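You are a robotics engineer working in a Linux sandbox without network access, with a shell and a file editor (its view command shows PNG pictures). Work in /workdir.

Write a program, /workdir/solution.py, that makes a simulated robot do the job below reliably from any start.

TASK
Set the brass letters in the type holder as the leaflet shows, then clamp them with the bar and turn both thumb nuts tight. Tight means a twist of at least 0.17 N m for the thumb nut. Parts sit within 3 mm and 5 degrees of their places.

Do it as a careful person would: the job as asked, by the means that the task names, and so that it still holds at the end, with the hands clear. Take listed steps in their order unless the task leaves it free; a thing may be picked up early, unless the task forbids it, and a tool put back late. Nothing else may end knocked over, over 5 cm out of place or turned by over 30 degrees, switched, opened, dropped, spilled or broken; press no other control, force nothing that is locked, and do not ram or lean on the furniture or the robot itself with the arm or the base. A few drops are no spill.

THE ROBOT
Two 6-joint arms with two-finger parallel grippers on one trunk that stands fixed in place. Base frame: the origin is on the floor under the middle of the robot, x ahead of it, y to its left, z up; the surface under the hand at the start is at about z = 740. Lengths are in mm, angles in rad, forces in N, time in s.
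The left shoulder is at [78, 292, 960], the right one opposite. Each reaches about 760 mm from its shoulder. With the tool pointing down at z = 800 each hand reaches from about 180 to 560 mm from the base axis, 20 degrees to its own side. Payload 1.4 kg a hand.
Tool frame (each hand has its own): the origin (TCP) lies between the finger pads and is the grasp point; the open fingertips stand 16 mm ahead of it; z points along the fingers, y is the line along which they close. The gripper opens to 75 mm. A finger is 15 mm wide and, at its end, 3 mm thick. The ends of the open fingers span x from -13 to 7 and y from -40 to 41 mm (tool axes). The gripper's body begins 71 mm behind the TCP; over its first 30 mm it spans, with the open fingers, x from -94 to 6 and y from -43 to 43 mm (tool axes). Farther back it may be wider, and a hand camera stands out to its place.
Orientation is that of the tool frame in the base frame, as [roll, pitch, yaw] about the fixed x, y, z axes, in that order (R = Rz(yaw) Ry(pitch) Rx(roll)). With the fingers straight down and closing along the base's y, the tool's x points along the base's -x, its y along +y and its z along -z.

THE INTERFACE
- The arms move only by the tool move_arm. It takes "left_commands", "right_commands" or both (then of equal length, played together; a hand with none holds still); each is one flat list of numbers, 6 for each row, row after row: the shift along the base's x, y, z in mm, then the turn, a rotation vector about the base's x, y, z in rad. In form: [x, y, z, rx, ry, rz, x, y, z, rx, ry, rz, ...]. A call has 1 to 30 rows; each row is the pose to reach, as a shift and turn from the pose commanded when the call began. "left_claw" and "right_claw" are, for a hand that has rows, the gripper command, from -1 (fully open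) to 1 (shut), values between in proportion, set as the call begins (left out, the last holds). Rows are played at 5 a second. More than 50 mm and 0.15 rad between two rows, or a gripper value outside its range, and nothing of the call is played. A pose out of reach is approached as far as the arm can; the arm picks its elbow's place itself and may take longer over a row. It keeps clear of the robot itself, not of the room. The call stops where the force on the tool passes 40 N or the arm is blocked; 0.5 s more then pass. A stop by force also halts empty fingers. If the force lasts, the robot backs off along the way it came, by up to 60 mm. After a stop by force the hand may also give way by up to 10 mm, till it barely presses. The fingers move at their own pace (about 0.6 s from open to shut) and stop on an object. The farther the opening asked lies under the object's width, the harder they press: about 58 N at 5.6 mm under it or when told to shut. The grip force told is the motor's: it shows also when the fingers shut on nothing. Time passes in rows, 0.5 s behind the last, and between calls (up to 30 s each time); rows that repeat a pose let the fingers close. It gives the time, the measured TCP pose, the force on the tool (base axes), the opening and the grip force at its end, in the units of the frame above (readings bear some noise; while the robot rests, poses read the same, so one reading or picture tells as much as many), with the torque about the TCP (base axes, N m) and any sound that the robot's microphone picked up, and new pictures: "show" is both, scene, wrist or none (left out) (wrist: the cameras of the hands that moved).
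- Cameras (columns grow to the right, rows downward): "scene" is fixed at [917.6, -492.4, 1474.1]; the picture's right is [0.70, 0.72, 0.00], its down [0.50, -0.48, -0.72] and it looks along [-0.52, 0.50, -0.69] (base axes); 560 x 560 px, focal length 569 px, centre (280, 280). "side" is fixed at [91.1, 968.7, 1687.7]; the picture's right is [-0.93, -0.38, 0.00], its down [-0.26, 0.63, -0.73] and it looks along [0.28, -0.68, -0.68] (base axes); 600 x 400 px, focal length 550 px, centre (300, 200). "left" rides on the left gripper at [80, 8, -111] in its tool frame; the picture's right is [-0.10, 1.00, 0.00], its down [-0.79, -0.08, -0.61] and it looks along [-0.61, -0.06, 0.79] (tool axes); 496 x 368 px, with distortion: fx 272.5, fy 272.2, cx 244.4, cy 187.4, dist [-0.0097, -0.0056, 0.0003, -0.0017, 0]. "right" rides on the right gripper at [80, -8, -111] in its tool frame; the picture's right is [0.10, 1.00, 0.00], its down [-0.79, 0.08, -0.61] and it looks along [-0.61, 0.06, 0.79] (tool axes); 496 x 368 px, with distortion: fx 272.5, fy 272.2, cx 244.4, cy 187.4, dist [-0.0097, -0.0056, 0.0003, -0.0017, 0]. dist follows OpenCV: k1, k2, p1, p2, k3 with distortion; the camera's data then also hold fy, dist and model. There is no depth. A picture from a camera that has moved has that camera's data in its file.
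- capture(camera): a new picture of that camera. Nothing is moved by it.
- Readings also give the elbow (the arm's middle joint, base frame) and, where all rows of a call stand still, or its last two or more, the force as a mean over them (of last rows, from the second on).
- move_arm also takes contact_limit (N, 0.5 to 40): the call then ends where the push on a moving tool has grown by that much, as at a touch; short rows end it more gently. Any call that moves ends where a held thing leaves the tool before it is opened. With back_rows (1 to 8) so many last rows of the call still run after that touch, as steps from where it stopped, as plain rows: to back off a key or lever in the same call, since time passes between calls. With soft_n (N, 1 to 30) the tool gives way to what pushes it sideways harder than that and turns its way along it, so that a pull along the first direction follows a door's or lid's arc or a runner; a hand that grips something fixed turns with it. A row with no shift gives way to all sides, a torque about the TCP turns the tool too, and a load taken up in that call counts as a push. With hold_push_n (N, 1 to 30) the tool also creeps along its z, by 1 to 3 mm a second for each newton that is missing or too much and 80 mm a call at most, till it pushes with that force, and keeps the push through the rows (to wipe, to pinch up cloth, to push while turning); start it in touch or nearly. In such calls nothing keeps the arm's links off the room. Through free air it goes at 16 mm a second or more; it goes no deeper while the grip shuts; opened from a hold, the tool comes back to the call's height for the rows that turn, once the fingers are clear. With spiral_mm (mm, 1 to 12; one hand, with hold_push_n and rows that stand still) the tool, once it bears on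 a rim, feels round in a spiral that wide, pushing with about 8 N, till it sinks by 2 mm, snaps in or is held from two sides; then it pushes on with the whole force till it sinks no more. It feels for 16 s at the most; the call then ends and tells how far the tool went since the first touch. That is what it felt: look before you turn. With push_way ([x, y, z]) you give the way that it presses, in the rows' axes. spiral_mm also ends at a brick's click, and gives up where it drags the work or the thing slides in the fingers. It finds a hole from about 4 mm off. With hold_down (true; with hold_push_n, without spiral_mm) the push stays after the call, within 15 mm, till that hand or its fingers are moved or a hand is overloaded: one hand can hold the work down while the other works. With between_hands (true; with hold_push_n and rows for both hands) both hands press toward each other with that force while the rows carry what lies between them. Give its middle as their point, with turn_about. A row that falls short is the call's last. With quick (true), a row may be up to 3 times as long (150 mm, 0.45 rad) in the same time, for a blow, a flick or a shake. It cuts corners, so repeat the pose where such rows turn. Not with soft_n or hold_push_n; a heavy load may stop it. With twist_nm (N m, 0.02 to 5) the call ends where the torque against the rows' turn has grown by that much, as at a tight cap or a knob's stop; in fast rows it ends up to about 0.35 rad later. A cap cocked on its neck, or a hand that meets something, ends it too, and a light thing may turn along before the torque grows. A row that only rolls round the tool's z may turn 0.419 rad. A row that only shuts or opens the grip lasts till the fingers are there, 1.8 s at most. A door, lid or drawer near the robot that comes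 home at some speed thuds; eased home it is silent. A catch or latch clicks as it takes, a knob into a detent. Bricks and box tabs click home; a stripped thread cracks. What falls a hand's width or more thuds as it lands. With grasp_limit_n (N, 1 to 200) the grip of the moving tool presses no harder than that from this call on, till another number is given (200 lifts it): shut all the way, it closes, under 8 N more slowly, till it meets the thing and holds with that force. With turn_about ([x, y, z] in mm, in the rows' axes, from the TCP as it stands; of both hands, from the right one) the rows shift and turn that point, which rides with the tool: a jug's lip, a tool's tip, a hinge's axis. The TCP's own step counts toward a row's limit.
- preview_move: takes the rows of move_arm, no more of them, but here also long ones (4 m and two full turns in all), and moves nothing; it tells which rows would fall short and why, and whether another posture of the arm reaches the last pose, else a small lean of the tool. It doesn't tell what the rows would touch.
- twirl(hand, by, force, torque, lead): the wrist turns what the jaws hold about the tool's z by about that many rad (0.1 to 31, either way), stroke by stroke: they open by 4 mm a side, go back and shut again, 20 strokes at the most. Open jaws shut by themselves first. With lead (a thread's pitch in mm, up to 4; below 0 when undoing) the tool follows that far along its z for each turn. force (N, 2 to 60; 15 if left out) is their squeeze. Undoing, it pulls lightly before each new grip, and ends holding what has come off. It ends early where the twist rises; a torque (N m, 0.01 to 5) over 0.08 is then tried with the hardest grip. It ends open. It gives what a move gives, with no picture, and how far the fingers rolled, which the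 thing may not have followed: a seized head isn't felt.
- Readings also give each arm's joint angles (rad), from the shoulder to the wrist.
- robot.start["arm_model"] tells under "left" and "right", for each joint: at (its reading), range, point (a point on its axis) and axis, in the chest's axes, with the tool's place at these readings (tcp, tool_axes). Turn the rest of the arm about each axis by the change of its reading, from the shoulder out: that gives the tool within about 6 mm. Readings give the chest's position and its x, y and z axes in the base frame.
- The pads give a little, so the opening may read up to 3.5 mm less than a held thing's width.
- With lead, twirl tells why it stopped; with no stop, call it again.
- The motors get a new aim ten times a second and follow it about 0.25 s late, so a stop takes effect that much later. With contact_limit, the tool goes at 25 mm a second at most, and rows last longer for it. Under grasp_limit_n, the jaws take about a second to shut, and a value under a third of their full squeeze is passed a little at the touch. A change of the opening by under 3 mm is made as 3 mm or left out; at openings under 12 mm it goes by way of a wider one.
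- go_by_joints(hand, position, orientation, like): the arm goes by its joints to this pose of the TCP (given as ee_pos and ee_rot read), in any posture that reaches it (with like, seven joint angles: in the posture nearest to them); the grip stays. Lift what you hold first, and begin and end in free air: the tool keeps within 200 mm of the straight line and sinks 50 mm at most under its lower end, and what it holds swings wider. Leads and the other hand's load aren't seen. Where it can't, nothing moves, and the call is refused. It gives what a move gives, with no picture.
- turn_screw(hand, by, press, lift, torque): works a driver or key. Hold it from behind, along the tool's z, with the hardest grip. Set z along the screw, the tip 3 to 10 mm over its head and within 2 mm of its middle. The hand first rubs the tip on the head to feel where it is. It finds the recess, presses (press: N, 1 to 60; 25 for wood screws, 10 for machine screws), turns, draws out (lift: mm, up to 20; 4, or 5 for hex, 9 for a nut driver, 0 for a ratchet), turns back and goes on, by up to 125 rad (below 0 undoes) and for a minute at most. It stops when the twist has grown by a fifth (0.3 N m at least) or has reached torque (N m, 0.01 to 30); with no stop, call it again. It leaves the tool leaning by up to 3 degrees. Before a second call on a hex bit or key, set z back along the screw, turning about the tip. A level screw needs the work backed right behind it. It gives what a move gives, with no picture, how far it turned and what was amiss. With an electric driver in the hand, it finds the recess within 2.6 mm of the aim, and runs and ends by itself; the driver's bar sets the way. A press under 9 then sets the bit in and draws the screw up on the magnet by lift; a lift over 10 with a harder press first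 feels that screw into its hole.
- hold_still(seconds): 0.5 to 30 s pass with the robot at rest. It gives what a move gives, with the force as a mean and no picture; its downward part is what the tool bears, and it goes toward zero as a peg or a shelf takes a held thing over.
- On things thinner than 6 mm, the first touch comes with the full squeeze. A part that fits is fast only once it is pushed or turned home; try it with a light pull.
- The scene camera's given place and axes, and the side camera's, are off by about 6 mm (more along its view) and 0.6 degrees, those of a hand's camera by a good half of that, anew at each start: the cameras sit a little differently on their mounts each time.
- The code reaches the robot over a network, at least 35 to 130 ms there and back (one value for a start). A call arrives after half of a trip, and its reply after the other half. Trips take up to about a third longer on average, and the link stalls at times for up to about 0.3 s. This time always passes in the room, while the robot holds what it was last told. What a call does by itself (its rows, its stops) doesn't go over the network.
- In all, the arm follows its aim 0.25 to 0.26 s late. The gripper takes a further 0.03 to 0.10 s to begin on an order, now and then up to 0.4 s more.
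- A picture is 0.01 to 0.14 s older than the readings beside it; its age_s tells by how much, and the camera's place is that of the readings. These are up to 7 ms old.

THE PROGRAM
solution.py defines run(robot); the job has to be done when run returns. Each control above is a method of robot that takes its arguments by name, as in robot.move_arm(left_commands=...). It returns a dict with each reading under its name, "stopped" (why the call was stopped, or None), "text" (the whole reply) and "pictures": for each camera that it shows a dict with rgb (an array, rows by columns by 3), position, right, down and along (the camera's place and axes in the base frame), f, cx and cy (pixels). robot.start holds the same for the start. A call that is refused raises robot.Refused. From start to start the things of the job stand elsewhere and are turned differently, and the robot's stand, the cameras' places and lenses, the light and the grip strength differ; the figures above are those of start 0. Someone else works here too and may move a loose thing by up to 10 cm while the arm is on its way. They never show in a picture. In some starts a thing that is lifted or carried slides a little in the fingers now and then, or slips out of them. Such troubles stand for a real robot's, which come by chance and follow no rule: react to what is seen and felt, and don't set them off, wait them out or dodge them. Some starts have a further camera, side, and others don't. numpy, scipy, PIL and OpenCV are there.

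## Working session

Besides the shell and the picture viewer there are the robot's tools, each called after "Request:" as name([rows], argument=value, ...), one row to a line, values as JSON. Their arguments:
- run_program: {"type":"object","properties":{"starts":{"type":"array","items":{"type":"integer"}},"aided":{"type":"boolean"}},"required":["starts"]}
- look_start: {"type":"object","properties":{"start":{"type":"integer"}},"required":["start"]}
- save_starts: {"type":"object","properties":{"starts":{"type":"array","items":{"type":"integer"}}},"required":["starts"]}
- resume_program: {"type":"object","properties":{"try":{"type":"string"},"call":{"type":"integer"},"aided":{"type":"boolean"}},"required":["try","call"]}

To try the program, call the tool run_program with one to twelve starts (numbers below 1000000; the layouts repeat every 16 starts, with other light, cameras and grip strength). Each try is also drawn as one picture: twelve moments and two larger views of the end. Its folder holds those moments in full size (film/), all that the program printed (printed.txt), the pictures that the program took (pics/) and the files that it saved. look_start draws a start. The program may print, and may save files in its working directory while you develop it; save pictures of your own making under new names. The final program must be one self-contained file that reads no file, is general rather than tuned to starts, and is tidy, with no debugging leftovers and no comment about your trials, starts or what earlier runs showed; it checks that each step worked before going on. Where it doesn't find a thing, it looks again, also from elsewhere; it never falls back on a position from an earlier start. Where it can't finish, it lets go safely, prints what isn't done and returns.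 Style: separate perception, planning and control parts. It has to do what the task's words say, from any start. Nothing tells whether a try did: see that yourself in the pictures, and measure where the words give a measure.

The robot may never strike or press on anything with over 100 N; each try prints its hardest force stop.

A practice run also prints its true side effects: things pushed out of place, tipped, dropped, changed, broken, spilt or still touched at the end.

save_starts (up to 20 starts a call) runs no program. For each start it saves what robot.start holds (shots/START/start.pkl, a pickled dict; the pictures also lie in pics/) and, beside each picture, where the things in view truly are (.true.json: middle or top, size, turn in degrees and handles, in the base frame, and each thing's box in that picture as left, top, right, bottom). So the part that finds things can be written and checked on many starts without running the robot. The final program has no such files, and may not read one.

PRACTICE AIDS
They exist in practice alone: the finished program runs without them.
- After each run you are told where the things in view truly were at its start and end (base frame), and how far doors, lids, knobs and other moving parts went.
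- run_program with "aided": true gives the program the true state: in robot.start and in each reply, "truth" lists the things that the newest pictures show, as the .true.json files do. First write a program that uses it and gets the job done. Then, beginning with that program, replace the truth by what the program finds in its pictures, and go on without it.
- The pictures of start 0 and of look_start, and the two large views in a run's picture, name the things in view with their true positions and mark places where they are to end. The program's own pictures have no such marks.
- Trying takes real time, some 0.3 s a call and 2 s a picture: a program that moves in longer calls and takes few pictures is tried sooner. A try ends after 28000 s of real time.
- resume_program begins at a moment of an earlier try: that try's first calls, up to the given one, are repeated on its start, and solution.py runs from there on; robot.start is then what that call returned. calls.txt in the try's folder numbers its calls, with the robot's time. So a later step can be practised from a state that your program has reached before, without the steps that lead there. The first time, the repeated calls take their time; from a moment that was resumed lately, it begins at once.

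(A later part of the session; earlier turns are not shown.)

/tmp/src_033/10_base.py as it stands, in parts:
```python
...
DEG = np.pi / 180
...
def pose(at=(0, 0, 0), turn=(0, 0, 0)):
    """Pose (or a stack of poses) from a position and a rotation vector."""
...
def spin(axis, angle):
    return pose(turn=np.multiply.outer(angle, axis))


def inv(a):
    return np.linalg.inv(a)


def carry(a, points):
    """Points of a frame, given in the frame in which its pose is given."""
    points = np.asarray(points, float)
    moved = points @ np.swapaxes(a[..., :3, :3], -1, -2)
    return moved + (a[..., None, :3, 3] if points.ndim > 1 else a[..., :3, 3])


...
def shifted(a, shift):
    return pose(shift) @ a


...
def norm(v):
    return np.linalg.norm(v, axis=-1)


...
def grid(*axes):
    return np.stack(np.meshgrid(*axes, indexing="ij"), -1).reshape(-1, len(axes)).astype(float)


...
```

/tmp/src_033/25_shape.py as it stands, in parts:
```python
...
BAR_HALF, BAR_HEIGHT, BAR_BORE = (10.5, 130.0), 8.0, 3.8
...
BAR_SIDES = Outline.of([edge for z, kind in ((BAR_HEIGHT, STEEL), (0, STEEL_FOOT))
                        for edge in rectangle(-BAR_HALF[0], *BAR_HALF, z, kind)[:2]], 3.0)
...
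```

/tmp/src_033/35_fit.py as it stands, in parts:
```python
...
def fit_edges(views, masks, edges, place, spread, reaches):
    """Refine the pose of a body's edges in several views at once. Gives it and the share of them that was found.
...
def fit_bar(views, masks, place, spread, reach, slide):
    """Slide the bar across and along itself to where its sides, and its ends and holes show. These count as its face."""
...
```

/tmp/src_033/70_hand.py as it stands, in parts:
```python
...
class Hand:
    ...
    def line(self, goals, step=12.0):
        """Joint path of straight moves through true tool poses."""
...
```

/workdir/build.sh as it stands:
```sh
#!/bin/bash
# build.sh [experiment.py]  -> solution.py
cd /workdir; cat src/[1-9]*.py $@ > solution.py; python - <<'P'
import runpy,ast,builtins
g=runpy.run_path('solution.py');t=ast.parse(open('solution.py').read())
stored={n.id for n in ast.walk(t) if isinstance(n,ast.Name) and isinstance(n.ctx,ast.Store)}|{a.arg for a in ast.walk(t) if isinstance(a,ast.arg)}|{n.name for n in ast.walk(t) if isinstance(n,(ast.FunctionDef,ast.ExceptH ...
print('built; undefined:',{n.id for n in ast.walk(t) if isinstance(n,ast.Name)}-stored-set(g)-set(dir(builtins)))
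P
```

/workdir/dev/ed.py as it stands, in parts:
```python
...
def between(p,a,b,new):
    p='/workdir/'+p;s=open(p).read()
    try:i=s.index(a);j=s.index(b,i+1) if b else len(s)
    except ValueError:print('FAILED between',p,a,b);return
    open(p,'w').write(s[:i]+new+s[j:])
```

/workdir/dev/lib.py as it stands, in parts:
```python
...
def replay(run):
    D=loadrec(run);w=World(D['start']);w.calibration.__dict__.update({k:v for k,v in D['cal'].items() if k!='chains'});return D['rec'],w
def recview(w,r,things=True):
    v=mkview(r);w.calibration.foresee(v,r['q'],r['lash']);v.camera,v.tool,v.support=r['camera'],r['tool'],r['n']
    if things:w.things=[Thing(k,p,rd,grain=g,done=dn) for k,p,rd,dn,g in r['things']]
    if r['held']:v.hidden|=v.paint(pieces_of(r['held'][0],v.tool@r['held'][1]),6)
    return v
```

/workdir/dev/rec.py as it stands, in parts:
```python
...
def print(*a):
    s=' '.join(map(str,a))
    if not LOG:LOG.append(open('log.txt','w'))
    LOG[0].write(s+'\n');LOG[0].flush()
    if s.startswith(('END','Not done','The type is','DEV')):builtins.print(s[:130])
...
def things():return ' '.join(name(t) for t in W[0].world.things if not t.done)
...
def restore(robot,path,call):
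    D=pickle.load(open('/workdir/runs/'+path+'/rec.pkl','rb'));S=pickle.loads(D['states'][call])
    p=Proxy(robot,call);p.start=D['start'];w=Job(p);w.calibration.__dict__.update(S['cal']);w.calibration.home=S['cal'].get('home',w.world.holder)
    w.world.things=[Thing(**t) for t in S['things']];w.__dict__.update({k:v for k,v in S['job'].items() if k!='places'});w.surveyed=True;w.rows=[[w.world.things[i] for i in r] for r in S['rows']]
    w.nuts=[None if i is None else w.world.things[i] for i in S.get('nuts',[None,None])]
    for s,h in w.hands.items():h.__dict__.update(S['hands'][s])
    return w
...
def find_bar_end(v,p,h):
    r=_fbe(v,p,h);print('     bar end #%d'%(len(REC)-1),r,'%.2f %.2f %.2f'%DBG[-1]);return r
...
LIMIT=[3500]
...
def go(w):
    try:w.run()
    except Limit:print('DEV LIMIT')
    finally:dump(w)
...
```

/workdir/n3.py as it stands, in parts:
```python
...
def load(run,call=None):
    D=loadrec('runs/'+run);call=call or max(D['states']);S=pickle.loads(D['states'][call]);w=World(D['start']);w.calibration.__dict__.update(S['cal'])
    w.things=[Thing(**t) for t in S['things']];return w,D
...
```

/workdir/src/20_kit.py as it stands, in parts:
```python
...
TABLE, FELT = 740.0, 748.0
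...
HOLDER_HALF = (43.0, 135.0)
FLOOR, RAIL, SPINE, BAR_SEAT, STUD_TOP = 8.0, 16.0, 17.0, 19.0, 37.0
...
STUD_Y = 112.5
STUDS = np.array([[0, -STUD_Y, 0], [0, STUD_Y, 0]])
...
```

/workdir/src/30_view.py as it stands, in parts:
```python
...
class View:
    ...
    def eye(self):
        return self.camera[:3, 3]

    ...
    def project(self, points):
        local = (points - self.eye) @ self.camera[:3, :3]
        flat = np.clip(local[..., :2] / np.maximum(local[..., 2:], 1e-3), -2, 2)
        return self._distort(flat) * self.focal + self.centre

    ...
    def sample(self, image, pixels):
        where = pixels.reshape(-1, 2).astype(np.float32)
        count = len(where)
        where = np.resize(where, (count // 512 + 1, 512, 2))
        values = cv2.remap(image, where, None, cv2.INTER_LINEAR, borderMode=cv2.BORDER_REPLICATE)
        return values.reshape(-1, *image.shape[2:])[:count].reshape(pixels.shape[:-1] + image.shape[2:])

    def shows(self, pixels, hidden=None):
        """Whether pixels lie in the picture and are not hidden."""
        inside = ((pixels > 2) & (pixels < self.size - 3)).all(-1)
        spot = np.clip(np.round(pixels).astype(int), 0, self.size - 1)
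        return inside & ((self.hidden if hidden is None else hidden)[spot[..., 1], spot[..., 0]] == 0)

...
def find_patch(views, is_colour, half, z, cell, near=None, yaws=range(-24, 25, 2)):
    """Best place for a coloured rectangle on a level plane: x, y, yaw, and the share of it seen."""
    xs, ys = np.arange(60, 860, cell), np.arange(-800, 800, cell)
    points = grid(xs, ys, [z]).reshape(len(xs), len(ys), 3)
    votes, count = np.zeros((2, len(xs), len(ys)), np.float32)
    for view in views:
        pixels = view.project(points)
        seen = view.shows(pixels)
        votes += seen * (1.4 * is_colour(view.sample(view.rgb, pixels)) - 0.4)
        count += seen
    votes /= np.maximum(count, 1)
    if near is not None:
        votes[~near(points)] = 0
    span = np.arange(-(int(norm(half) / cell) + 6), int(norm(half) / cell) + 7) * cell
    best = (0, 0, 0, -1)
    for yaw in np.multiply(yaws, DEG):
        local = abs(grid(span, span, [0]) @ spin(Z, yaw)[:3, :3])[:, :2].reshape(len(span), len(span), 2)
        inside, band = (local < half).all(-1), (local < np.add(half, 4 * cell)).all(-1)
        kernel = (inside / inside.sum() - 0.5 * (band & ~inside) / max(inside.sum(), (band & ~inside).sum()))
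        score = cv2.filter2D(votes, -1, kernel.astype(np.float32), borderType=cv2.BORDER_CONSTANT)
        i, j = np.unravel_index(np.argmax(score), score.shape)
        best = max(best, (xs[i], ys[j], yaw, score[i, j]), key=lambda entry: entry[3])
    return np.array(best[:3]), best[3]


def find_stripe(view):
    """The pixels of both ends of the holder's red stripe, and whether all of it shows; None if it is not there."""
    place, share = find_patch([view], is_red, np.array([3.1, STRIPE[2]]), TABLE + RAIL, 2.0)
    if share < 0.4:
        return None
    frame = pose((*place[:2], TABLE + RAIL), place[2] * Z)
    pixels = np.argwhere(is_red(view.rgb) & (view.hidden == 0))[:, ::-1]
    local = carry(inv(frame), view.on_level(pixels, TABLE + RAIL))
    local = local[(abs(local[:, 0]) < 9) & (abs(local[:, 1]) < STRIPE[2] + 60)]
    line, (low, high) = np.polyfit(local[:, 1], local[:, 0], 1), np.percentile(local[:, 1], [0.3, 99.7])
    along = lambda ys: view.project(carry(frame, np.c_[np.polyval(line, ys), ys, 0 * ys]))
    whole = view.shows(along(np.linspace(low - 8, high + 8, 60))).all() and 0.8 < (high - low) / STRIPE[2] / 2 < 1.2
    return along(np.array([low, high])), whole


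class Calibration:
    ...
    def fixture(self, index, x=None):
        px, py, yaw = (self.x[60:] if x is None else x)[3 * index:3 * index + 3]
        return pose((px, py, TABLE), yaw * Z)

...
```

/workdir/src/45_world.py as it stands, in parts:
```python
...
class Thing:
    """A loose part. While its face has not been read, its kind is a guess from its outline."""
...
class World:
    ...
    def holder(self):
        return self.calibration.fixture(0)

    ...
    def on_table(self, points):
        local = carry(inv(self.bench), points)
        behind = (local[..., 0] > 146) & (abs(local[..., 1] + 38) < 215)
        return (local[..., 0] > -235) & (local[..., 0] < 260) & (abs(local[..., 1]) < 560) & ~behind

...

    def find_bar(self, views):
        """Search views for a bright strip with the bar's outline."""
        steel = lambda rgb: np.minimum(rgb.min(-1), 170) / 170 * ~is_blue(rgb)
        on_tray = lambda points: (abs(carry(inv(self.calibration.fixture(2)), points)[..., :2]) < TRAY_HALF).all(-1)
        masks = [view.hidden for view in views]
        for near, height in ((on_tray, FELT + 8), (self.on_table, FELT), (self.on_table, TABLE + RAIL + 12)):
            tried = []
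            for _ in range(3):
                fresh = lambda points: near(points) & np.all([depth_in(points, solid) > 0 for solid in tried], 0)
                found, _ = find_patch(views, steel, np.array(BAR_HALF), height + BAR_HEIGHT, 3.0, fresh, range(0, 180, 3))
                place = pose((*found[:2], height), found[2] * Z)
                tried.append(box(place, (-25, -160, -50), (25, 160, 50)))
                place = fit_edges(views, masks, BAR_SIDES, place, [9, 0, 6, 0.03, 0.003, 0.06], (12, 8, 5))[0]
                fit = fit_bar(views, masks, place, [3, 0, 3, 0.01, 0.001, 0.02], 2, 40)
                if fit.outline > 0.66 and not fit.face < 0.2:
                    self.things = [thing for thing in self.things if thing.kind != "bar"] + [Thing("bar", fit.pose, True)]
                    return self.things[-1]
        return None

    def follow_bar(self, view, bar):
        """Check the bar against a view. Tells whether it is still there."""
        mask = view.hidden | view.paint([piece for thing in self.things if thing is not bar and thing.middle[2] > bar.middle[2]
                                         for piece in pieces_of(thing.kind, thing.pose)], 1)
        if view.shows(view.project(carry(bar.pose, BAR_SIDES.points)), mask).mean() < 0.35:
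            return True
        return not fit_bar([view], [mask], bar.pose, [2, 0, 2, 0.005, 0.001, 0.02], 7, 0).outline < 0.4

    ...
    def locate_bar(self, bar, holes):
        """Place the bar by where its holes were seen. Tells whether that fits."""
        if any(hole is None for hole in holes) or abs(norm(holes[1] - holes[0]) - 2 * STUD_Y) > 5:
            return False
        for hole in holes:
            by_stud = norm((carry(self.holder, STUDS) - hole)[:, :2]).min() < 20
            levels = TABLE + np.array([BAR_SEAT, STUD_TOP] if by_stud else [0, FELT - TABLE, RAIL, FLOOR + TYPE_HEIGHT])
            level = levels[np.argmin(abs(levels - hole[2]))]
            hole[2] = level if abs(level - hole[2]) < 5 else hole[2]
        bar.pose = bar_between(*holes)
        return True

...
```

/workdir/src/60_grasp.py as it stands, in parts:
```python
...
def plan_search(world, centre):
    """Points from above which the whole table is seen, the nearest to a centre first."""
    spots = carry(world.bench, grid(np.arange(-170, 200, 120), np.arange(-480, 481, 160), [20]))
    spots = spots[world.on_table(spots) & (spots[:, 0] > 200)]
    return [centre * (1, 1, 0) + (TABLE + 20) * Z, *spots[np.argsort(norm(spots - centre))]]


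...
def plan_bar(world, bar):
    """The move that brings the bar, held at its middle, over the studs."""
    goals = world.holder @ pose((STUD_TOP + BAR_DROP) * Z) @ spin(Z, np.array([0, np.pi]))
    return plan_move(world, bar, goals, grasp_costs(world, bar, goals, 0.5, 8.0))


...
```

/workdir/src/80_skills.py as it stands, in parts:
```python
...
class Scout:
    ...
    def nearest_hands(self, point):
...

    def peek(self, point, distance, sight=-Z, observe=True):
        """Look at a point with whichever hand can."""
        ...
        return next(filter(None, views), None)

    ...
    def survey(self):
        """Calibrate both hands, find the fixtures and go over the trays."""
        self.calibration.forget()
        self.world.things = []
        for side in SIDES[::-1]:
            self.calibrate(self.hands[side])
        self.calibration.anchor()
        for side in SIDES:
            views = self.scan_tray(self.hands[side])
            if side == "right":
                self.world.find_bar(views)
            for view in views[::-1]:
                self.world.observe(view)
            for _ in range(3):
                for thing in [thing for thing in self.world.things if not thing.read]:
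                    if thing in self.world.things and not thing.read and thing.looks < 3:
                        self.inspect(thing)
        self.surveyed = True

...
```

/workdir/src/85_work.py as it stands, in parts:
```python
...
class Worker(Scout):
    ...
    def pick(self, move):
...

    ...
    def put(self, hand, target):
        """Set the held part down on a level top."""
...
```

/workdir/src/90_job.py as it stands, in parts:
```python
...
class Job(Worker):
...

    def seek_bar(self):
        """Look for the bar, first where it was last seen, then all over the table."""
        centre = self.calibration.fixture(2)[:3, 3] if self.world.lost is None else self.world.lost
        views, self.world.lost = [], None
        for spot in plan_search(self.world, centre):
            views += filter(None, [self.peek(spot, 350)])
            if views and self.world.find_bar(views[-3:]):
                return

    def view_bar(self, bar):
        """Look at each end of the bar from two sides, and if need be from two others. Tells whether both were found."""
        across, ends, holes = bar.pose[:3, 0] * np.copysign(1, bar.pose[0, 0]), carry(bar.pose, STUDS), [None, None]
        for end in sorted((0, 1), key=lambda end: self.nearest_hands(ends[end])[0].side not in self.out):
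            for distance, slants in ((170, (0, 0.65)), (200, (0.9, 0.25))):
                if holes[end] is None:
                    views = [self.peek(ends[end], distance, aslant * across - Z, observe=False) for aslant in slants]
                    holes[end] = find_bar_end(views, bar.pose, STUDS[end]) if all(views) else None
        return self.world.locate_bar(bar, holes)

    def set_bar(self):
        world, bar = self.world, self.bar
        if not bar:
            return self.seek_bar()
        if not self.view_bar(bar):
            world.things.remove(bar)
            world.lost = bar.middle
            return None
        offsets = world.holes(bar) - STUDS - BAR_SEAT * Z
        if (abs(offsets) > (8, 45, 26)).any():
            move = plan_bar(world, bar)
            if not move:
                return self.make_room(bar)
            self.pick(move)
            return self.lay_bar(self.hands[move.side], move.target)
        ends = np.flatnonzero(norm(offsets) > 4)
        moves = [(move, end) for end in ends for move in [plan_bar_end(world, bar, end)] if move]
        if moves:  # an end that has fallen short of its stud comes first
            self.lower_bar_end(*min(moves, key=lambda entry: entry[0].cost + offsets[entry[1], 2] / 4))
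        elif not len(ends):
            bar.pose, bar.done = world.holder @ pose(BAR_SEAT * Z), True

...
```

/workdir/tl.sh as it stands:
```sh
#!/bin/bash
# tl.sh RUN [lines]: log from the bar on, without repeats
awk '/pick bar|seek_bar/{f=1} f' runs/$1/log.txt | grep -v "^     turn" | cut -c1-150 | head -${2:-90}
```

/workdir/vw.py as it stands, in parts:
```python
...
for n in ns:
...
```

```bash
cd /workdir && for r in 037_start46 037_start40; do echo == $r; ./tl.sh $r 70 | grep -v "look #" | cut -c1-130 | head -30; done; python vw.py 037_start46 $(grep -A3 -m1 "seek_bar" runs/037_start46/log.txt | grep -o "look #[0-9]*" | cut -d# -f2 | tr '\n' ',' | sed 's/,$//') 3 1.0; sed -n 1,60p src/25_shape.py
```

```text
== 037_start46
  pick bar(449,-371,760) right w21 cost 1.6 last  [t1356 c763]
     close_in [ 1.3 -2.2  0.7] x1 [ 0.3 -1.1 -0.9]
  lay_bar   [t1371 c773]
       go      [-2.4 -0.  44.1] [-2.5 -0.  43.2] F[-2.1 -0.7 -2.8]
       go      [ 1.6  0.5 38.7] [ 3.   0.5 39.7] F[ 0.4 -0.5 -3.5]
     bar end #148 [ 481.5 -122.1  775. ] 1.40 0.68 0.96
     bar end #150 [483.3 101.3 775.1] 1.31 0.61 0.93
     locate_bar True [ 0.2 -4.5 37.   0.7 -4.5 37. ] [482.4 -11.2 781. ]
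  lower_bar_end 0  [t1417 c799]
  pick bar(482,-11,781) right w21 cost 0.3 last  [t1417 c799]
     sank False [ 2.9 -3.   0.8]
     sank False [ 0.6 -0.3  1. ]
     STOPPED stopped in row 6 (right hand): the held thing left the tool; the commanded pose is now the measured one
Trying again: the right arm stopped: stopped in row 6 (right hand): the held thing left the tool; the commanded pose is now the me
  recover   [t1446 c813]
     shut to 0.0
  seek_bar   [t1470 c822]
  seek_bar   [t1882 c947]
     bar end #181 None 0.47 0.14 0.48
     bar end #183 None 0.46 0.13 0.48
     bar end #185 None 0.44 0.45 0.48
     bar end #187 None 0.40 0.37 0.38
     locate_bar False [-102.9  -64.     7.5  122.  -287.9    1.3] [ 490.6 -182.8  748.4]
  seek_bar   [t1941 c977]
== 037_start40
  pick bar(501,-518,760) right w21 cost 1.6 last  [t1451 c830]
     STOPPED stopped in row 6 (right hand): the held thing left the tool; the commanded pose is now the measured one
Trying again: the right arm stopped: stopped in row 6 (right hand): the held thing left the tool; the commanded pose is now the me
  recover   [t1463 c839]
     shut to 0.0
  seek_bar   [t1471 c843]
     bar end #153 [ 613.2 -518.4  757. ] 1.33 0.55 0.96
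     bar end #155 [ 389.4 -517.8  759.5] 1.50 0.75 0.92
     locate_bar True [  80.7 -253.8   16.  -144.3 -477.1   16. ] [ 500.7 -518.1  760. ]
  pick bar(501,-518,760) right w21 cost 1.6 last  [t1498 c859]
  lay_bar   [t1510 c868]
       go      [ 0.8 -0.3 48.4] [ 1.1 -0.3 49. ] F[ 1.6  0.6 -3.5]
       go      [-0.6 -1.6 39.7] [-0.2 -1.6 40.2] F[-3.3 -1.  -4.5]
     bar end #160 None 0.84 0.47 0.60
     bar end #162 [530.3 -40.9 758.1] 1.14 0.65 0.90
     bar end #164 [ 531.6 -264.9  757.3] 1.18 0.58 0.89
     locate_bar True [ 0.3 -0.9 19.   0.2 -0.9 19. ] [ 530.9 -153.4  763. ]
     nut_height None
  pick nut!(407,-376,753) right w24 cost 1.4 last  [t1556 c900]
  start_nut right 180  [t1568 c909]
     sank False [ 3.  -0.9 -0.6]
     sank False [-2.1 -0.  -0.6]
     sank False [ 4.4  1.7 -0.6]
     sank False [-2.5  1.4 -0.7]
     is_caught False
     sank True [ 0.6 -0.9 -4.2]
     nut_height 32.1
     close_in [ 1.5 -2.  -0.3] x2 [ 1.3 -0.3 -0.4]
     nut_height 28.2
     nut_height 28.3
# A block's frame lies under the middle of its foot; x points to the glyph's top, z to its face.
WIDTHS = dict(A=21.0, E=18.0, F=17.0, I=13.0, L=17.0, O=21.0, P=19.0, R=20.0, T=19.0, V=22.0)
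FOOT_DEPTH, FOOT_HEIGHT, BODY_DEPTH, BODY_HEIGHT, TYPE_HEIGHT = 22.0, 9.0, 18.0, 29.5, 31.0
NUT_RADIUS, NUT_HEIGHT, NUT_BORE = 12.0, 10.0, 3.1
WEIGHTS = dict(nut=0.4, bar=3.3)
BAR_HALF, BAR_HEIGHT, BAR_BORE = (10.5, 130.0), 8.0, 3.8

# The glyphs as they stand on the blocks, mirrored: strokes (left, right, bottom, top, slant) ...
STROKES = dict(
    A=[(-7.8, -3.7, -7, 7, 6), (6.1, 7.7, -7, 7, -6), (-8.5, -1.5, -7, -5.8, 0), (3.6, 8.4, -7, -5.8, 0),
       (-2.5, 4.5, -2.4, -1.1, 0)],
    E=[(1.5, 5.4, -7, 7, 0), (-5.8, 7.1, 5.6, 7, 0), (-6.5, 7.1, -7, -5.6, 0), (-3, 1.6, -0.6, 0.8, 0),
       (-3.8, -2.5, -2.1, 2.2, 0), (-5.9, -4.5, 3.3, 7, 0), (-6.6, -4.8, -7, -3, -0.7)],
    F=[(0.7, 4.5, -7, 7, 0), (-6.2, 6.2, 5.6, 7, 0), (-1.6, 6.2, -7, -5.7, 0), (-3.2, 1.4, -1.1, 0.3, 0),
       (-4.3, -2.8, -2.7, 1.9, 0), (-6.2, -4.7, 3.3, 7, 0)],
    I=[(-2.3, 2.3, -7, 7, 0), (-4.7, 4.7, 5.8, 7, 0), (-4.7, 4.7, -7, -5.8, 0)],
    L=[(1.4, 5, -7, 7, 0), (-0.6, 6.6, 5.8, 7, 0), (-6, 6.6, -7, -5.6, 0), (-5.7, -4.1, -7, -2.9, -0.9)],
    O=[],
    P=[(1.3, 5.6, -7, 7, 0), (-0.6, 7.4, 5.7, 7, 0), (-1.3, 7.4, -7, -5.7, 0), (-0.6, 2.9, -1.4, 0, 0)],
    R=[(2.6, 6.4, -7, 7, 0), (0, 8, 5.6, 7, 0), (0.9, 8, -7, -5.8, 0), (-7.3, -3.2, -7, -0.7, 4.7),
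       (-8, -4, -7, -5.8, 0), (0, 3, -1.2, 0.2, 0)],
    T=[(-2, 2, -7, 7, 0), (-7.8, 7.8, 5.6, 7, 0), (-4.4, 4.4, -7, -5.8, 0), (-7.8, -6.2, 3, 7, 0), (6.2, 7.8, 3, 7, 0)],
    V=[(-0.9, 1.1, -7, 7, -7), (-1.5, 2.9, -3.8, 7, 5.4), (-0.9, 1.3, -7, -3.8, 1.6), (-8.9, -3.9, 5.8, 7, 0),
       (1.9, 8.9, 5.8, 7, 0)])
# ... and bowls (middle, outer radii, inner radii, right end).
BOWLS = dict(O=((0, 0), (8.9, 7), (4.6, 5.8), 9), P=((-0.6, 2.8), (6.9, 4.2), (2.3, 2.9), 0),
             R=((0.3, 2.8), (5.9, 4.2), (2, 2.7), 0.6))


GRAIN, SHEET = 0.25, 56  # faces are drawn with cells this size, this many to each side
CELL = 3 * GRAIN  # and are compared with pictures on a grid this fine


@lru_cache(maxsize=None)
def ink(kind):
    """The bright parts of a face, drawn over its x and y."""
    fine = (np.arange(5 * (2 * SHEET + 1)) - 5 * SHEET - 2) * GRAIN / 5
    v, u = np.meshgrid(fine, -fine, indexing="ij")
    bright = np.hypot(u, v) > NUT_BORE if kind == "nut" else np.zeros(u.shape, bool)
    for left, right, bottom, top, slant in STROKES.get(kind, ()):
        across = u - slant * (v - bottom) / (top - bottom)
        bright |= (across > left) & (across < right) & (v > bottom) & (v < top)
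    if kind in BOWLS:
        middle, outer, inner, end = BOWLS[kind]
        offset = np.dstack([u, v]) - middle
        bright |= (norm(offset / outer) < 1) & (norm(offset / inner) > 1) & (u < end)
    return cv2.resize(bright.astype(np.float32), (2 * SHEET + 1,) * 2, interpolation=cv2.INTER_AREA)


class Shape:
    """A prism: a counter-clockwise profile in a frame's x-y plane, drawn out along its z."""

    def __init__(self, profile, frame, low, high, boxes, convex=False):
        self.boxes = [(np.array(a, float), np.array(b, float)) for a, b in boxes]
        ring = np.c_[profile, np.zeros(len(profile))]
        ahead, before = np.roll(ring, -1, 0), np.roll(ring, 1, 0)
        rows = []
        for point, following, previous in zip(ring, ahead, before):
            normal, last = np.cross(unit(following - point), Z), np.cross(unit(point - previous), Z)
            edges = [(point + z * Z, following + z * Z, normal, s * Z) for z, s in ((low, -1), (high, 1))]
```

View /tmp/a.png

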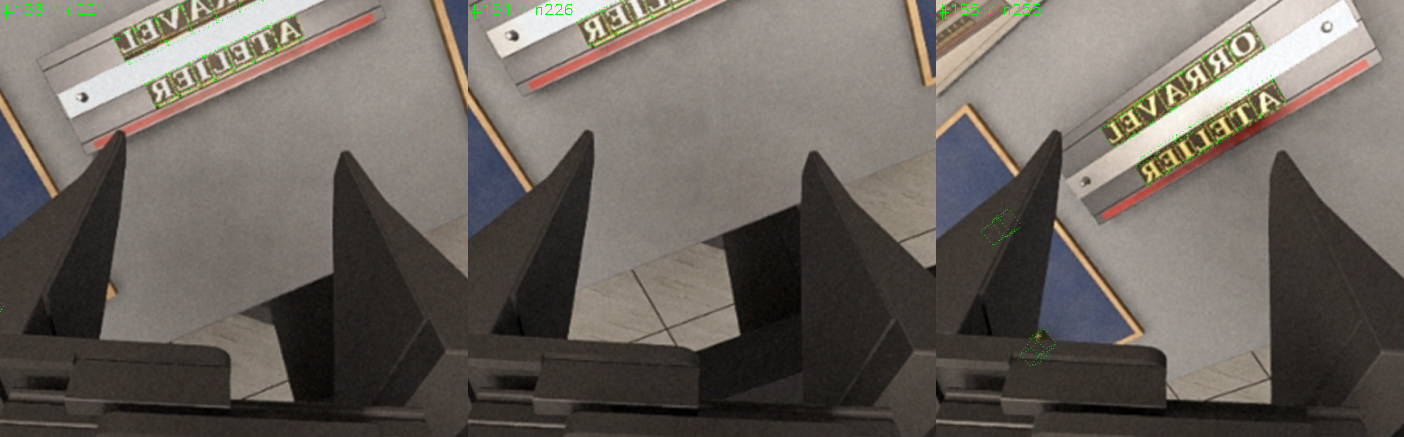

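```bash
cd /workdir && cp -r src /tmp/src_037 && cat dev/ed.py && cat src/20_kit.py | sed -n 1,30p && cat > w1.py <<'E'
from dev.lib import *
def find_strips(views, half, z, near):
    """Places for a strip on a level plane, going by the edges along both its sides; the best first."""
    cell, xs, ys = 2.0, np.arange(100, 860, 2.0), np.arange(-760, 760, 2.0)
    points = grid(xs, ys, [z]).reshape(len(xs), len(ys), 3)
    edges, count = 0, 0  # as complex numbers, whose angles are twice those of the edges' normals
    for view in views:
        pixels = view.project(points)
        dx, dy = np.gradient(view.sample(view.rgb, pixels), axis=(0, 1))
        seen = view.shows(pixels)
        edges, count = edges + seen * ((dx + 1j * dy) ** 2).sum(-1) / ((dx ** 2 + dy ** 2).sum(-1) + K), count + seen
    edges = edges * near(points) / np.maximum(count, 1)
    span = np.arange(-int(norm(half) / cell) - 2, int(norm(half) / cell) + 3) * cell
    found = []
    for yaw in np.arange(0, 180, 2) * DEG:
        x, y, _ = (grid(span, span, [0]) @ spin(Z, yaw)[:3, :3]).T.reshape(3, len(span), len(span))
        lines = [(abs(x - side) < 2) & (abs(y) < half[1]) for side in (-half[0], half[0], 0)]
        along = (edges * np.exp(-2j * yaw)).real.astype(np.float32)
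        left, right, middle = (cv2.filter2D(along, -1, line / np.float32(line.sum()), borderType=cv2.BORDER_CONSTANT) for line in lines)
        score = np.minimum(left, right) - 0.5 * np.maximum(middle, 0)
        for _ in range(2):
            i, j = np.unravel_index(np.argmax(score), score.shape)
            found.append((score[i, j], pose((xs[i], ys[j], z), yaw * Z)))
            score[max(i - 20, 0):i + 20, max(j - 20, 0):j + 20] = 0
    return sorted(found, key=lambda entry: -entry[0])
K=float(sys.argv[1])
for run in sys.argv[2:]:
    R,w=replay(run)
    i0=next(i for i,r in enumerate(R) if any(t[0]=='bar' for t in r['things']))
    bar=[t[1] for t in R[i0]['things'] if t[0]=='bar'][0]
    V=[recview(w,r,False) for r in R[i0-7:i0] if r['side']=='right']
    t=time.time()
    off=lambda p:w.on_table(p)&(abs(carry(inv(w.holder),p))[...,:2]>np.add(HOLDER_HALF,8)).any(-1)
    F=find_strips(V,np.array(BAR_HALF),FELT+16,off)
    ok=[abs(carry(inv(bar),p[:3,3])[0])<5 and abs((inv(bar)@p)[0,0])>.998 for s,p in F]
    wrong=[s for (s,p) in F if abs(carry(inv(bar),p[:3,3])[0])>20]
    print(run,len(V),'rank',ok.index(True) if any(ok) else None,'%.2f'%F[0][0],'wrong %.2f'%wrong[0],carry(inv(bar),F[0][1][:3,3]),'%.1fs'%(time.time()-t))
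E
python w1.py 100 runs/037_start*
```

```text
def sub(p,a,b,n=1):
    p='/workdir/'+p;s=open(p).read()
    if s.count(a)<1 or (n and s.count(a)!=n):print('FAILED sub',p,repr(a[:70]),s.count(a));return
    open(p,'w').write(s.replace(a,b))
def between(p,a,b,new):
    p='/workdir/'+p;s=open(p).read()
    try:i=s.index(a);j=s.index(b,i+1) if b else len(s)
    except ValueError:print('FAILED between',p,a,b);return
    open(p,'w').write(s[:i]+new+s[j:])
# ======================================================================================
# What is known of the hand, the kit and the leaflet
# ======================================================================================

SIDES = ("left", "right")
OPEN = 75.0
TIP = 16.0  # the fingertips stand this far ahead of the TCP
FLARE = ((-62, -50, -36, -22, -10, 0, 8, 16), (-92, -68, -50, -36, -25, -16, -10, -6.5))  # far edge: z, x
TABLE, FELT = 740.0, 748.0

# The holder's frame lies under its middle; x points from the red stripe to the far slot.
HOLDER_HALF = (43.0, 135.0)
FLOOR, RAIL, SPINE, BAR_SEAT, STUD_TOP = 8.0, 16.0, 17.0, 19.0, 37.0
SLOT_INNER, SLOT_OUTER = 8.5, 32.3
STRIPE = (-40.7, -34.5, 125.5)
STUD_Y = 112.5
STUDS = np.array([[0, -STUD_Y, 0], [0, STUD_Y, 0]])
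PITCH, THREAD_TOP = 1.0, 33.0  # a nut slips on a stud till its underside is at THREAD_TOP
FELT_HALF, TRAY_HALF = (139.0, 104.0), (145.0, 110.0)

# The leaflet: each word runs from -y to +y in its slot, glyph tops toward +x.
ROWS = (("ORRAVEL", 1, 70.2), ("ATELIER", -1, 63.8))  # word, side of the spine, half length
SPARES = "FP"
KIT = ROWS[0][0] + ROWS[1][0] + SPARES
REVERSIBLE = ("O", "I")  # these look the same when turned by half a circle

# Kinds of edges: the change of colour on going outward across them.
DARK, LIGHT, BLUE, RED, BRASS, STEEL, STEEL_FOOT = range(7)
EDGE_COLOURS = np.array([[1 / 3, 1 / 3, 1 / 3], [-1 / 3, -1 / 3, -1 / 3], [0.5, 0, -0.5], [-0.5, 0.5, 0]], np.float32)

runs/037_start30 7 rank 0 0.87 wrong 0.40 [0.59 2.06 7.4 ] 3.8s
runs/037_start31 7 rank 0 0.77 wrong 0.35 [ 0.08 -0.41  8.48] 3.6s
runs/037_start34 7 rank 0 0.81 wrong 0.29 [0.08 0.99 8.14] 3.8s
runs/037_start38 7 rank 0 0.72 wrong 0.29 [-0.45  0.96  8.8 ] 3.8s
runs/037_start39 7 rank 0 0.85 wrong 0.24 [1.29 2.53 8.84] 3.8s
runs/037_start40 7 rank 0 0.85 wrong 0.35 [0.45 1.53 8.57] 3.9s
runs/037_start41 7 rank 0 0.88 wrong 0.33 [0.9  0.53 8.57] 3.8s
runs/037_start42 7 rank 0 0.80 wrong 0.25 [-0.48  0.03  8.83] 3.9s
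runs/037_start43 7 rank 0 0.75 wrong 0.27 [0.66 1.01 8.57] 4.0s
runs/037_start44 7 rank 0 0.71 wrong 0.30 [1.41 2.01 8.77] 3.9s
runs/037_start45 7 rank 0 0.75 wrong 0.21 [-0.42 -8.03  8.83] 3.9s
runs/037_start46 7 rank 0 0.83 wrong 0.38 [-0.18  1.05  8.35] 3.8s
```

```bash
cd /workdir && cat > /tmp/ed1.py <<'E'
from dev.ed import *
sub('src/30_view.py','def find_stripe(view):','''def find_strips(views, half, z, near):
    """Poses for a strip on a level plane, going by the edges along both its sides; the best first."""
    cell = 2.0
    xs, ys = np.arange(100, 860, cell), np.arange(-760, 760, cell)
    points = grid(xs, ys, [z]).reshape(len(xs), len(ys), 3)
    edges = count = 0  # edges are complex numbers with twice the angle of their normals
    for view in views:
        pixels = view.project(points)
        dx, dy = np.gradient(view.sample(view.rgb, pixels), axis=(0, 1))
        seen = view.shows(pixels)
        edges, count = edges + seen * ((dx + 1j * dy) ** 2).sum(-1) / ((dx ** 2 + dy ** 2).sum(-1) + 100), count + seen
    edges = edges * near(points) / np.maximum(count, 1)
    span = np.arange(-(int(norm(half) / cell) + 2), int(norm(half) / cell) + 3) * cell
    found = []
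    for yaw in np.arange(0, 180, 2) * DEG:
        x, y, _ = (grid(span, span, [0]) @ spin(Z, yaw)[:3, :3]).T.reshape(3, len(span), len(span))
        lines = [np.float32((abs(x - side) < cell) & (abs(y) < half[1])) for side in (-half[0], half[0], 0)]
        along = np.float32((edges * np.exp(-2j * yaw)).real)
        left, right, middle = (cv2.filter2D(along, -1, line / line.sum(), borderType=cv2.BORDER_CONSTANT) for line in lines)
        score = np.minimum(left, right) - 0.5 * np.maximum(middle, 0)
        i, j = np.unravel_index(np.argmax(score), score.shape)
        found.append((score[i, j], pose((xs[i], ys[j], z), yaw * Z)))
    return [place for score, place in sorted(found, key=lambda entry: -entry[0]) if score > 0.25]


def find_stripe(view):''')
between('src/45_world.py','    def find_bar(self, views):','    def follow_bar(','''    def find_bar(self, views):
        """Search views for the bar: on its rests, on the table, and lying across the type. None if it is not there."""
        off_holder = lambda points: self.on_table(points) & (
            abs(carry(inv(self.holder), points))[..., :2] > np.add(HOLDER_HALF, 8)).any(-1)
        masks = [view.hidden for view in views]
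        for near, height in ((off_holder, FELT + 8), (off_holder, TABLE + 2), (self.on_table, TABLE + RAIL + 16)):
            for place in find_strips(views, BAR_HALF, height + BAR_HEIGHT, near)[:4]:
                place = shifted(place, -BAR_HEIGHT * Z)
                place = fit_edges(views, masks, BAR_SIDES, place, [3, 0, 6, 0.03, 0.003, 0.03], (6, 4))[0]
                fit = fit_bar(views, masks, place, [3, 0, 3, 0.01, 0.001, 0.02], 2, 40)
                if fit.outline > 0.66 and not fit.face < 0.2:
                    return Thing("bar", fit.pose, True)
        return None

''')
sub('src/45_world.py','''        if any(hole is None for hole in holes) or abs(norm(holes[1] - holes[0]) - 2 * STUD_Y) > 5:
            return False
''','''        if any(hole is None for hole in holes) or abs(norm(holes[1] - holes[0]) - 2 * STUD_Y) > 5:
            return False
        if (abs(carry(inv(self.holder), np.array(holes)) - SPINE / 2 * Z) < (*HOLDER_HALF, 5)).all(1).any():
            return False  # the spine with a stud looks much like the bar with a hole
''')
sub('src/80_skills.py','''                self.world.find_bar(views)
''','''                self.world.things += filter(None, [self.world.find_bar(views)])
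''')
between('src/90_job.py','    def seek_bar(self):','        offsets = world.holes(bar)','''    def seek_bar(self):
        """Look for the bar: along the holder, where it was last seen, and then all over the table."""
        world, views = self.world, []
        centre = self.calibration.fixture(2)[:3, 3] if world.lost is None else world.lost
        if any(self.view_bar(Thing("bar", world.holder @ pose((x, 0, STUD_TOP)), True)) for x in (0, 25, -25)):
            return
        for spot in plan_search(world, centre):
            views += filter(None, [self.peek(spot, 350)])
            bar = views and world.find_bar(views[-3:])
            if bar and self.view_bar(bar):
                return

    def view_bar(self, bar):
        """Look at each end of the bar from two sides, and if need be from two others.

        Tells whether both were found; only then does the bar stay among the world's things.
        """
        world = self.world
        world.things = [thing for thing in world.things if thing.kind != "bar"] + [bar]
        across, ends, holes = bar.pose[:3, 0] * np.copysign(1, bar.pose[0, 0]), carry(bar.pose, STUDS), [None, None]
        for end in sorted((0, 1), key=lambda end: self.nearest_hands(ends[end])[0].side not in self.out):
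            for distance, slants in ((170, (0, 0.65)), (200, (0.9, 0.25))):
                if holes[end] is None:
                    views = [self.peek(ends[end], distance, aslant * across - Z, observe=False) for aslant in slants]
                    holes[end] = find_bar_end(views, bar.pose, STUDS[end]) if all(views) else None
            if holes[end] is None:
                break
        if world.locate_bar(bar, holes):
            return True
        world.things.remove(bar)
        world.lost = bar.middle
        return False

    def set_bar(self):
        world, bar = self.world, self.bar
        if not bar:
            return self.seek_bar()
        if not self.view_bar(bar):
            return None
''')
E
PYTHONPATH=. python /tmp/ed1.py
cat > w2.py <<'E'
from dev.lib import *
for run in sys.argv[1:]:
    R,w=replay(run)
    try:i0=next(i for i,r in enumerate(R) if any(t[0]=='bar' for t in r['things']))
    except StopIteration:print(run,'no bar');continue
    bar=[t[1] for t in R[i0]['things'] if t[0]=='bar'][0]
    V=[recview(w,r,False) for r in R[i0-7:i0] if r['side']=='right']
    t=time.time();b=w.find_bar(V)
    print(run[5:],b and carry(inv(bar),b.pose[:3,3]),'%.0fs'%(time.time()-t),end=' | ')
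E
python w2.py runs/037_start* runs/034_start2[6-9] runs/034_start3[2356-7] runs/033*; grep -n "find_patch" src/*.py; python - <<'E'
import pickle
D=pickle.load(open('/workdir/runs/037_start30/rec.pkl','rb'));print(sorted(k for k in D['states'] if 700<k<900))
E
```

```text
037_start30 [-0.05  0.03 -0.08] 4s | 037_start31 [ 0.05  0.09 -0.05] 4s | 037_start34 [ 0.04  0.46 -0.12] 4s | 037_start38 [ 0.05  0.43 -0.  ] 4s | 037_start39 [ 0.01 -0.02 -0.01] 4s | 037_start40 [0.06 0.04 0.01] 4s | 037_start41 [ 0.    0.   -0.02] 4s | 037_start42 [ 0.02  0.01 -0.01] 4s | 037_start43 [ 0.03 -0.02  0.02] 4s | 037_start44 [ 0.04 -0.03 -0.  ] 4s | 037_start45 [ 0.01 -0.02 -0.1 ] 4s | 037_start46 [ 0.05  0.03 -0.  ] 4s | 034_start26 [ 0.06  0.1  -0.62] 4s | 034_start27 [ 0.12 -0.04 -0.86] 4s | 034_start28 [ 0.02 -0.04 -0.01] 4s | 034_start29 [ 0.01 -0.46 -0.02] 4s | 034_start32 [ 0.01  0.01 -0.  ] 4s | 034_start33 [ 0.01  0.03 -0.  ] 4s | 034_start35 [ 0.   -0.03 -0.03] 4s | 034_start36 [ 0.06 -0.06  0.01] 4s | 034_start37 [0.02 0.01 0.01] 4s | 033_start16 [0.03 0.04 0.02] 4s | 033_start19 [ 0.03 -0.04 -0.01] 4s | 033_start21 [-0.02  0.03  0.  ] 4s | 033_start24 [0.06 0.51 0.05] 3s | src/30_view.py:145:def find_patch(views, is_colour, half, z, cell, near=None, yaws=range(-24, 25, 2)):
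src/30_view.py:197:    place, share = find_patch([view], is_red, np.array([3.1, STRIPE[2]]), TABLE + RAIL, 2.0)
src/80_skills.py:184:            found, share = find_patch([view for view in views if view], is_blue, np.array(FELT_HALF), FELT, 4.0, aside)
[705, 733, 740, 775, 804, 836, 861]
```

```bash
cd /workdir && cat > /tmp/ed2.py <<'E'
from dev.ed import *
sub('src/30_view.py','near=None, yaws=range(-24, 25, 2)):','near=None):')
sub('src/30_view.py','for yaw in np.multiply(yaws, DEG):','for yaw in np.arange(-24, 25, 2) * DEG:')
E
PYTHONPATH=. python /tmp/ed2.py
grep -n "def plan_bar\b" -A32 src/60_grasp.py; grep -n "def plan_aside" -A28 src/60_grasp.py
cat > e5.py <<'E'
def run(robot):
    LIMIT[0]=2600;w=restore(robot,'037_start30',740);VERBOSE[0]=True
    bar=w.bar;w.view_bar(bar);move=plan_bar(w.world,bar);w.pick(move);hand=w.hands[move.side]
    target=w.world.holder@pose((-130,-20,0),20*DEG*Z)@(np.eye(4) if (inv(w.world.holder)@move.target)[0,0]>0 else spin(Z,np.pi))
    w.put(hand,target);print('bar put at',w.bar.middle)
    w.world.lost=w.bar.middle+(40,-50,0);w.world.things.remove(w.bar)
    go(w)
E
./build.sh dev/rec.py e5.py
```

```text
224:def plan_bar(world, bar):
225-    """The move that brings the bar, held at its middle, over the studs."""
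226-    goals = world.holder @ pose((STUD_TOP + BAR_DROP) * Z) @ spin(Z, np.array([0, np.pi]))
227-    return plan_move(world, bar, goals, grasp_costs(world, bar, goals, 0.5, 8.0))
228-
229-
230-def plan_bar_end(world, bar, end):
231-    """A move that takes the bar beyond the rows, by the hole over one stud, and brings it down."""
232-    ways, widths, effort = grasps_of("bar")
233-    hole, goal = STUDS[end], world.holder @ pose(BAR_SEAT * Z)
234-    spots = np.outer([0.86, 0.9, 0.95, 1.0], hole) + 0.8 * Z
235-    grasps = (pose(spots)[:, None] @ ways).reshape(-1, 4, 4)
236-    effort = (effort + norm(spots - hole)[:, None] / 200).ravel()
237-    costs = grasp_costs(world, bar, [bar.pose, goal], 0.3, 8.0, (grasps, np.resize(widths, len(grasps)))).max(0) + effort
238-    for side, grasp in bar.barred:
239-        costs[SIDES.index(side), norm(gap(grasps, grasp)[:, 3:]) < 3 * DEG] += 1
240-    arm, k = np.unravel_index(np.argmin(costs), costs.shape)
241-    return Move(bar, SIDES[arm], grasps[k], widths[0], 8.0, goal, True, costs[arm, k]) if np.isfinite(costs.min()) else None
242-
243-
244-class Groping:
245-    """Keeps count of where a hole has been felt for, as shifts from where the stud's tip is thought to be."""
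246-
247-    SPOTS = grid(np.arange(-6, 6.1, 0.5), np.arange(-6, 6.1, 0.5), [0])
248-    SINK = 2.3  # a touch that ends this far under the highest one has found the hole
249-
250-    def __init__(self):
251-        self.touches = []  # where each began and ended
252-        self.strays = []  # by how much each landing missed its aim
253-
254-    @property
255-    def top(self):
256-        return max(end[2] for _, end in self.touches)
160:def plan_aside(world, side, thing, hold, width):
161-    """For each free spot a pose in which a held part can be let go there, the best first; at a pinch a little higher."""
162-    hanging = pointing_down(0 * Z) @ shifted(hold, -hold[:3, 3])
163-    tilts = np.array([*(RESTS if thing.kind in WIDTHS else releases(thing)), hanging])
164-    stops = np.concatenate([shifted(stopovers(world, thing, tilts), drop * Z) for drop in (0, 3, 7)])
165-    costs = grasp_costs(world, thing, stops, 0.5, 8.0, (inv(hold)[None], np.array([width])))[:, SIDES.index(side), 0]
166-    costs += 1 - stops[:, 2, 2] + norm(stops[:, :3, 3] - thing.middle) / 1000 + np.repeat([0, 1, 2], len(stops) // 3)
167-    chosen = []
168-    for k in np.argsort(costs):
169-        if np.isfinite(costs[k]) and all(norm((stops[k] - other)[:2, 3]) > 35 for other in chosen):
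170-            chosen.append(stops[k])
171-    return chosen
172-
173-
174-def plan_away(world, thing):
175-    """The next move toward standing a part upright on a free spot, where it is easy to see and to take."""
176-    goals = stopovers(world, thing, RESTS[:1] if thing.kind in WIDTHS else releases(thing))
177-    return plan_move(world, thing, goals, grasp_costs(world, thing, goals, 2.0, 9.0))
178-
179-
180-def plan_search(world, centre):
181-    """Points from above which the whole table is seen, the nearest to a centre first."""
182-    spots = carry(world.bench, grid(np.arange(-170, 200, 120), np.arange(-480, 481, 160), [20]))
183-    spots = spots[world.on_table(spots) & (spots[:, 0] > 200)]
184-    return [centre * (1, 1, 0) + (TABLE + 20) * Z, *spots[np.argsort(norm(spots - centre))]]
185-
186-
187-def slot_places(word, side, half):
188-    """The letters of a word, each with its pose in the holder when its row is closed up."""
built; undefined: set()
```

Request:
resume_program(try="037_start30", call=740)

```text
start 30: the program ran to its end; ended at 2458 s after 586 calls; force stops 0; side effects: none; picture: runs/038_start30/film.png
truly, at the start (base frame, mm): type holder middle [480.0, -5.0, 758.0], turned -90.0 degrees; letter o block middle [463.0, 434.0, 750.0], turned -10.0 degrees; letter r block middle [532.0, 209.0, 763.0], turned 140.0 degrees; letter r block middle [547.0, -220.0, 763.0], turned -90.0 degrees; letter a block middle [505.0, 383.0, 763.0], turned -108.0 degrees; letter v block middle [352.0, -220.0, 763.0], turned -90.0 degrees; letter e block middle [277.0, 259.0, 755.0], turned -157.0 degrees; letter l block middle [395.0, 260.0, 763.0], turned -115.0 degrees; letter a block middle [523.0, 285.0, 763.0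], turned 1.0 degrees; letter t block middle [281.0, -245.0, 755.0], turned -81.0 degrees; letter e block middle [536.0, 146.0, 749.0], turned -99.0 degrees; letter l block middle [593.0, 195.0, 763.0], turned 120.0 degrees; letter i block middle [446.0, 307.0, 763.0], turned 69.0 degrees; letter e block middle [592.0, 241.0, 763.0], turned -105.0 degrees; letter r block middle [482.0, -220.0, 763.0], turned -90.0 degrees; clamp bar middle [450.0, -370.0, 760.0], turned 0.0 degrees
truly, at the end (base frame, mm): type holder middle [480.0, -5.0, 758.0], turned -90.0 degrees; letter o block middle [501.0, -65.0, 763.0], turned -90.0 degrees; letter r block middle [459.0, 47.0, 763.0], turned -90.0 degrees; letter r block middle [501.0, -24.0, 763.0], turned -90.0 degrees; letter a block middle [459.0, -59.0, 763.0], turned -90.0 degrees; letter v block middle [501.0, 17.0, 763.0], turned -90.0 degrees; letter e block middle [501.0, 37.0, 763.0], turned -90.0 degrees; letter l block middle [501.0, 55.0, 763.0], turned -89.0 degrees; letter a block middle [501.0, -4.0, 763.0], turned -90.0 degrees; letter t block middle [459.0, -39.0, 763.0], turned -90.0 degrees; letter e block middle [459.0, 28.0, 763.0], turned -90.0 degrees; letter l block middle [459.0, -3.0, 763.0], turned -90.0 degrees; letter i block middle [459.0, 12.0, 763.0], turned -90.0 degrees; letter e block middle [459.0, -20.0, 763.0], turned -90.0 degrees; letter r block middle [501.0, -44.0, 763.0], turned -90.0 degrees; clamp bar middle [480.0, -5.0, 763.0], turned 90.0 degrees
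The type is set and clamped.
END t2458 call 1326 mishaps 2 rows ['ORRAVEL', 'ATELIER'] F!(489,216,763) P!(357,279,763)
```

```bash
cd /workdir; grep -v "look #\|turn \|sank\|close_in" runs/038_start30/log.txt | cut -c1-130 | head -70
cat > e5.py <<'E'
def run(robot):
    LIMIT[0]=2600;go(restore(robot,'037_start30',804))
E
./build.sh dev/rec.py e5.py
```

```text
     bar end #1 [ 562.9 -371.4  755.4] 1.33 0.70 0.87
     bar end #3 [ 338.  -370.9  756.3] 1.54 0.75 0.84
     locate_bar True [  81.6 -252.5   16.  -143.4 -477.4   16. ] [ 450.4 -371.2  760. ]
  pick bar(450,-371,760) right w21 cost 1.6 last  [t1304 c754]
  put [351.9 -26.1 740. ] tilt 0  [t1317 c763]
bar put at [354.2 -24.6 744. ]
  seek_bar   [t1331 c774]
     bar end #8 None 0.64 0.41 0.41
     bar end #10 None 0.63 0.39 0.52
     locate_bar False [-0.  0. 37.  0.  0. 37.] [481.9  -6.3 781. ]
     bar end #12 None 0.69 0.38 0.33
     bar end #14 None 0.65 0.39 0.55
     locate_bar False [25. -0. 37. 25. -0. 37.] [506.9  -6.3 781. ]
     bar end #16 None 0.78 0.51 0.49
     bar end #18 None 0.84 0.58 0.60
     locate_bar False [-25.  -0.  37. -25.  -0.  37.] [456.9  -6.2 781. ]
     bar end #21 [ 393.8 -130.1  736.1] 1.44 0.76 0.82
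     bar end #23 [316.1  80.6 739.3] 1.43 0.64 0.98
     locate_bar True [ -88.   -11.5    0.  -166.2  -25.5    0. ] [354.9 -24.5 744. ]
survey done t1432 [ 481.9   -6.3   -0.   455.   281.3    0.   450.8 -295.8   -0. ]
F!(489,216,763) P!(357,279,763) nut!(450,-270,753) nut(349,-284,753) bar(355,-25,744)
     bar end #25 [316.3  80.3 738.9] 1.46 0.67 0.97
     bar end #27 [ 391.8 -129.5  739.7] 1.22 0.61 0.81
     locate_bar True [ -89.9  -10.9    0.  -166.5  -24.3    0. ] [353.7 -23.7 744. ]
  pick bar(354,-24,744) right w21 cost 2.9 last  [t1456 c847]
  lay_bar   [t1469 c856]
       go      [ 0.5  1.6 49.8] [-0.7  1.6 50.2] F[-2.3 -1.5 -3.7]
       go      [-0.7 -0.4 41.1] [-0.9 -0.4 41.8] F[-1.  -0.9 -3.1]
     bar end #32 None 0.99 0.47 0.67
     bar end #34 None 0.95 0.57 0.64
     locate_bar False [ 0.  -0.1 39.  -0.3 -0.1 39. ] [481.8  -6.3 783. ]
  seek_bar   [t1509 c881]
     bar end #36 [ 482.3 -117.   757.1] 1.02 0.48 0.73
     bar end #38 [482.3 105.8 757.6] 1.23 0.58 0.88
     locate_bar True [ 0.5  1.8 19.   0.1  1.8 19. ] [482.3  -4.5 763. ]
     bar end #40 [482.2 105.9 757.6] 1.30 0.68 0.88
     bar end #42 [ 482.  -117.7  757.3] 1.09 0.64 0.79
     locate_bar True [ 0.2  1.1 19.   0.1  1.1 19. ] [482.1  -5.2 763. ]
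     nut_height None
  pick nut(349,-284,753) right w24 cost 1.3 last  [t1557 c912]
  start_nut right 180  [t1577 c923]
     nut_height 32.6
     nut_height 26.6
     nut_height 30.8
     STOPPED stopped in row 14 (right hand): the held thing left the tool; the commanded pose is now the measured one
Trying again: the right arm stopped: stopped in row 14 (right hand): the held thing left the tool; the commanded pose is now the m
  recover   [t1897 c1052]
     nut_height 26.5
     pull_tight 0.31 read -0.01 0.01 0.01 0.12 0.14 0.16 0.24 0.31 tilt 0 angle 180
     nut_height 27.4
     nut_height None
  pick nut!(450,-270,753) right w24 cost 2.8 last  [t1971 c1091]
  start_nut right 100  [t1990 c1102]
     nut_height 32.0
     nut_height 29.5
     nut_height 28.0
     pull_tight 0.06 read 0.02 -0.02 0.05 0.04 0.03 0.05 0.02 0.05 0.02 0.06 0.00 0.02 0.05 0.01 tilt 10 angle 180
     nut_height 27.0
     nut_height 26.7
     pull_tight 0.28 read 0.06 0.00 0.02 0.05 0.01 -0.01 0.02 0.01 0.16 0.20 0.07 0.23 0.21 0.29 tilt 10 angle 180
     nut_height 26.7
     nut_height 25.4
     pull_tight 0.33 read 0.01 0.16 0.20 0.07 0.23 0.21 0.29 -0.02 -0.01 -0.01 0.12 0.08 0.22 0.32 tilt 0 angle 180
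     nut_height 27.8
The type is set and clamped.
END t2458 call 1326 mishaps 2 rows ['ORRAVEL', 'ATELIER'] F!(489,216,763) P!(357,279,763)
built; undefined: set()
```

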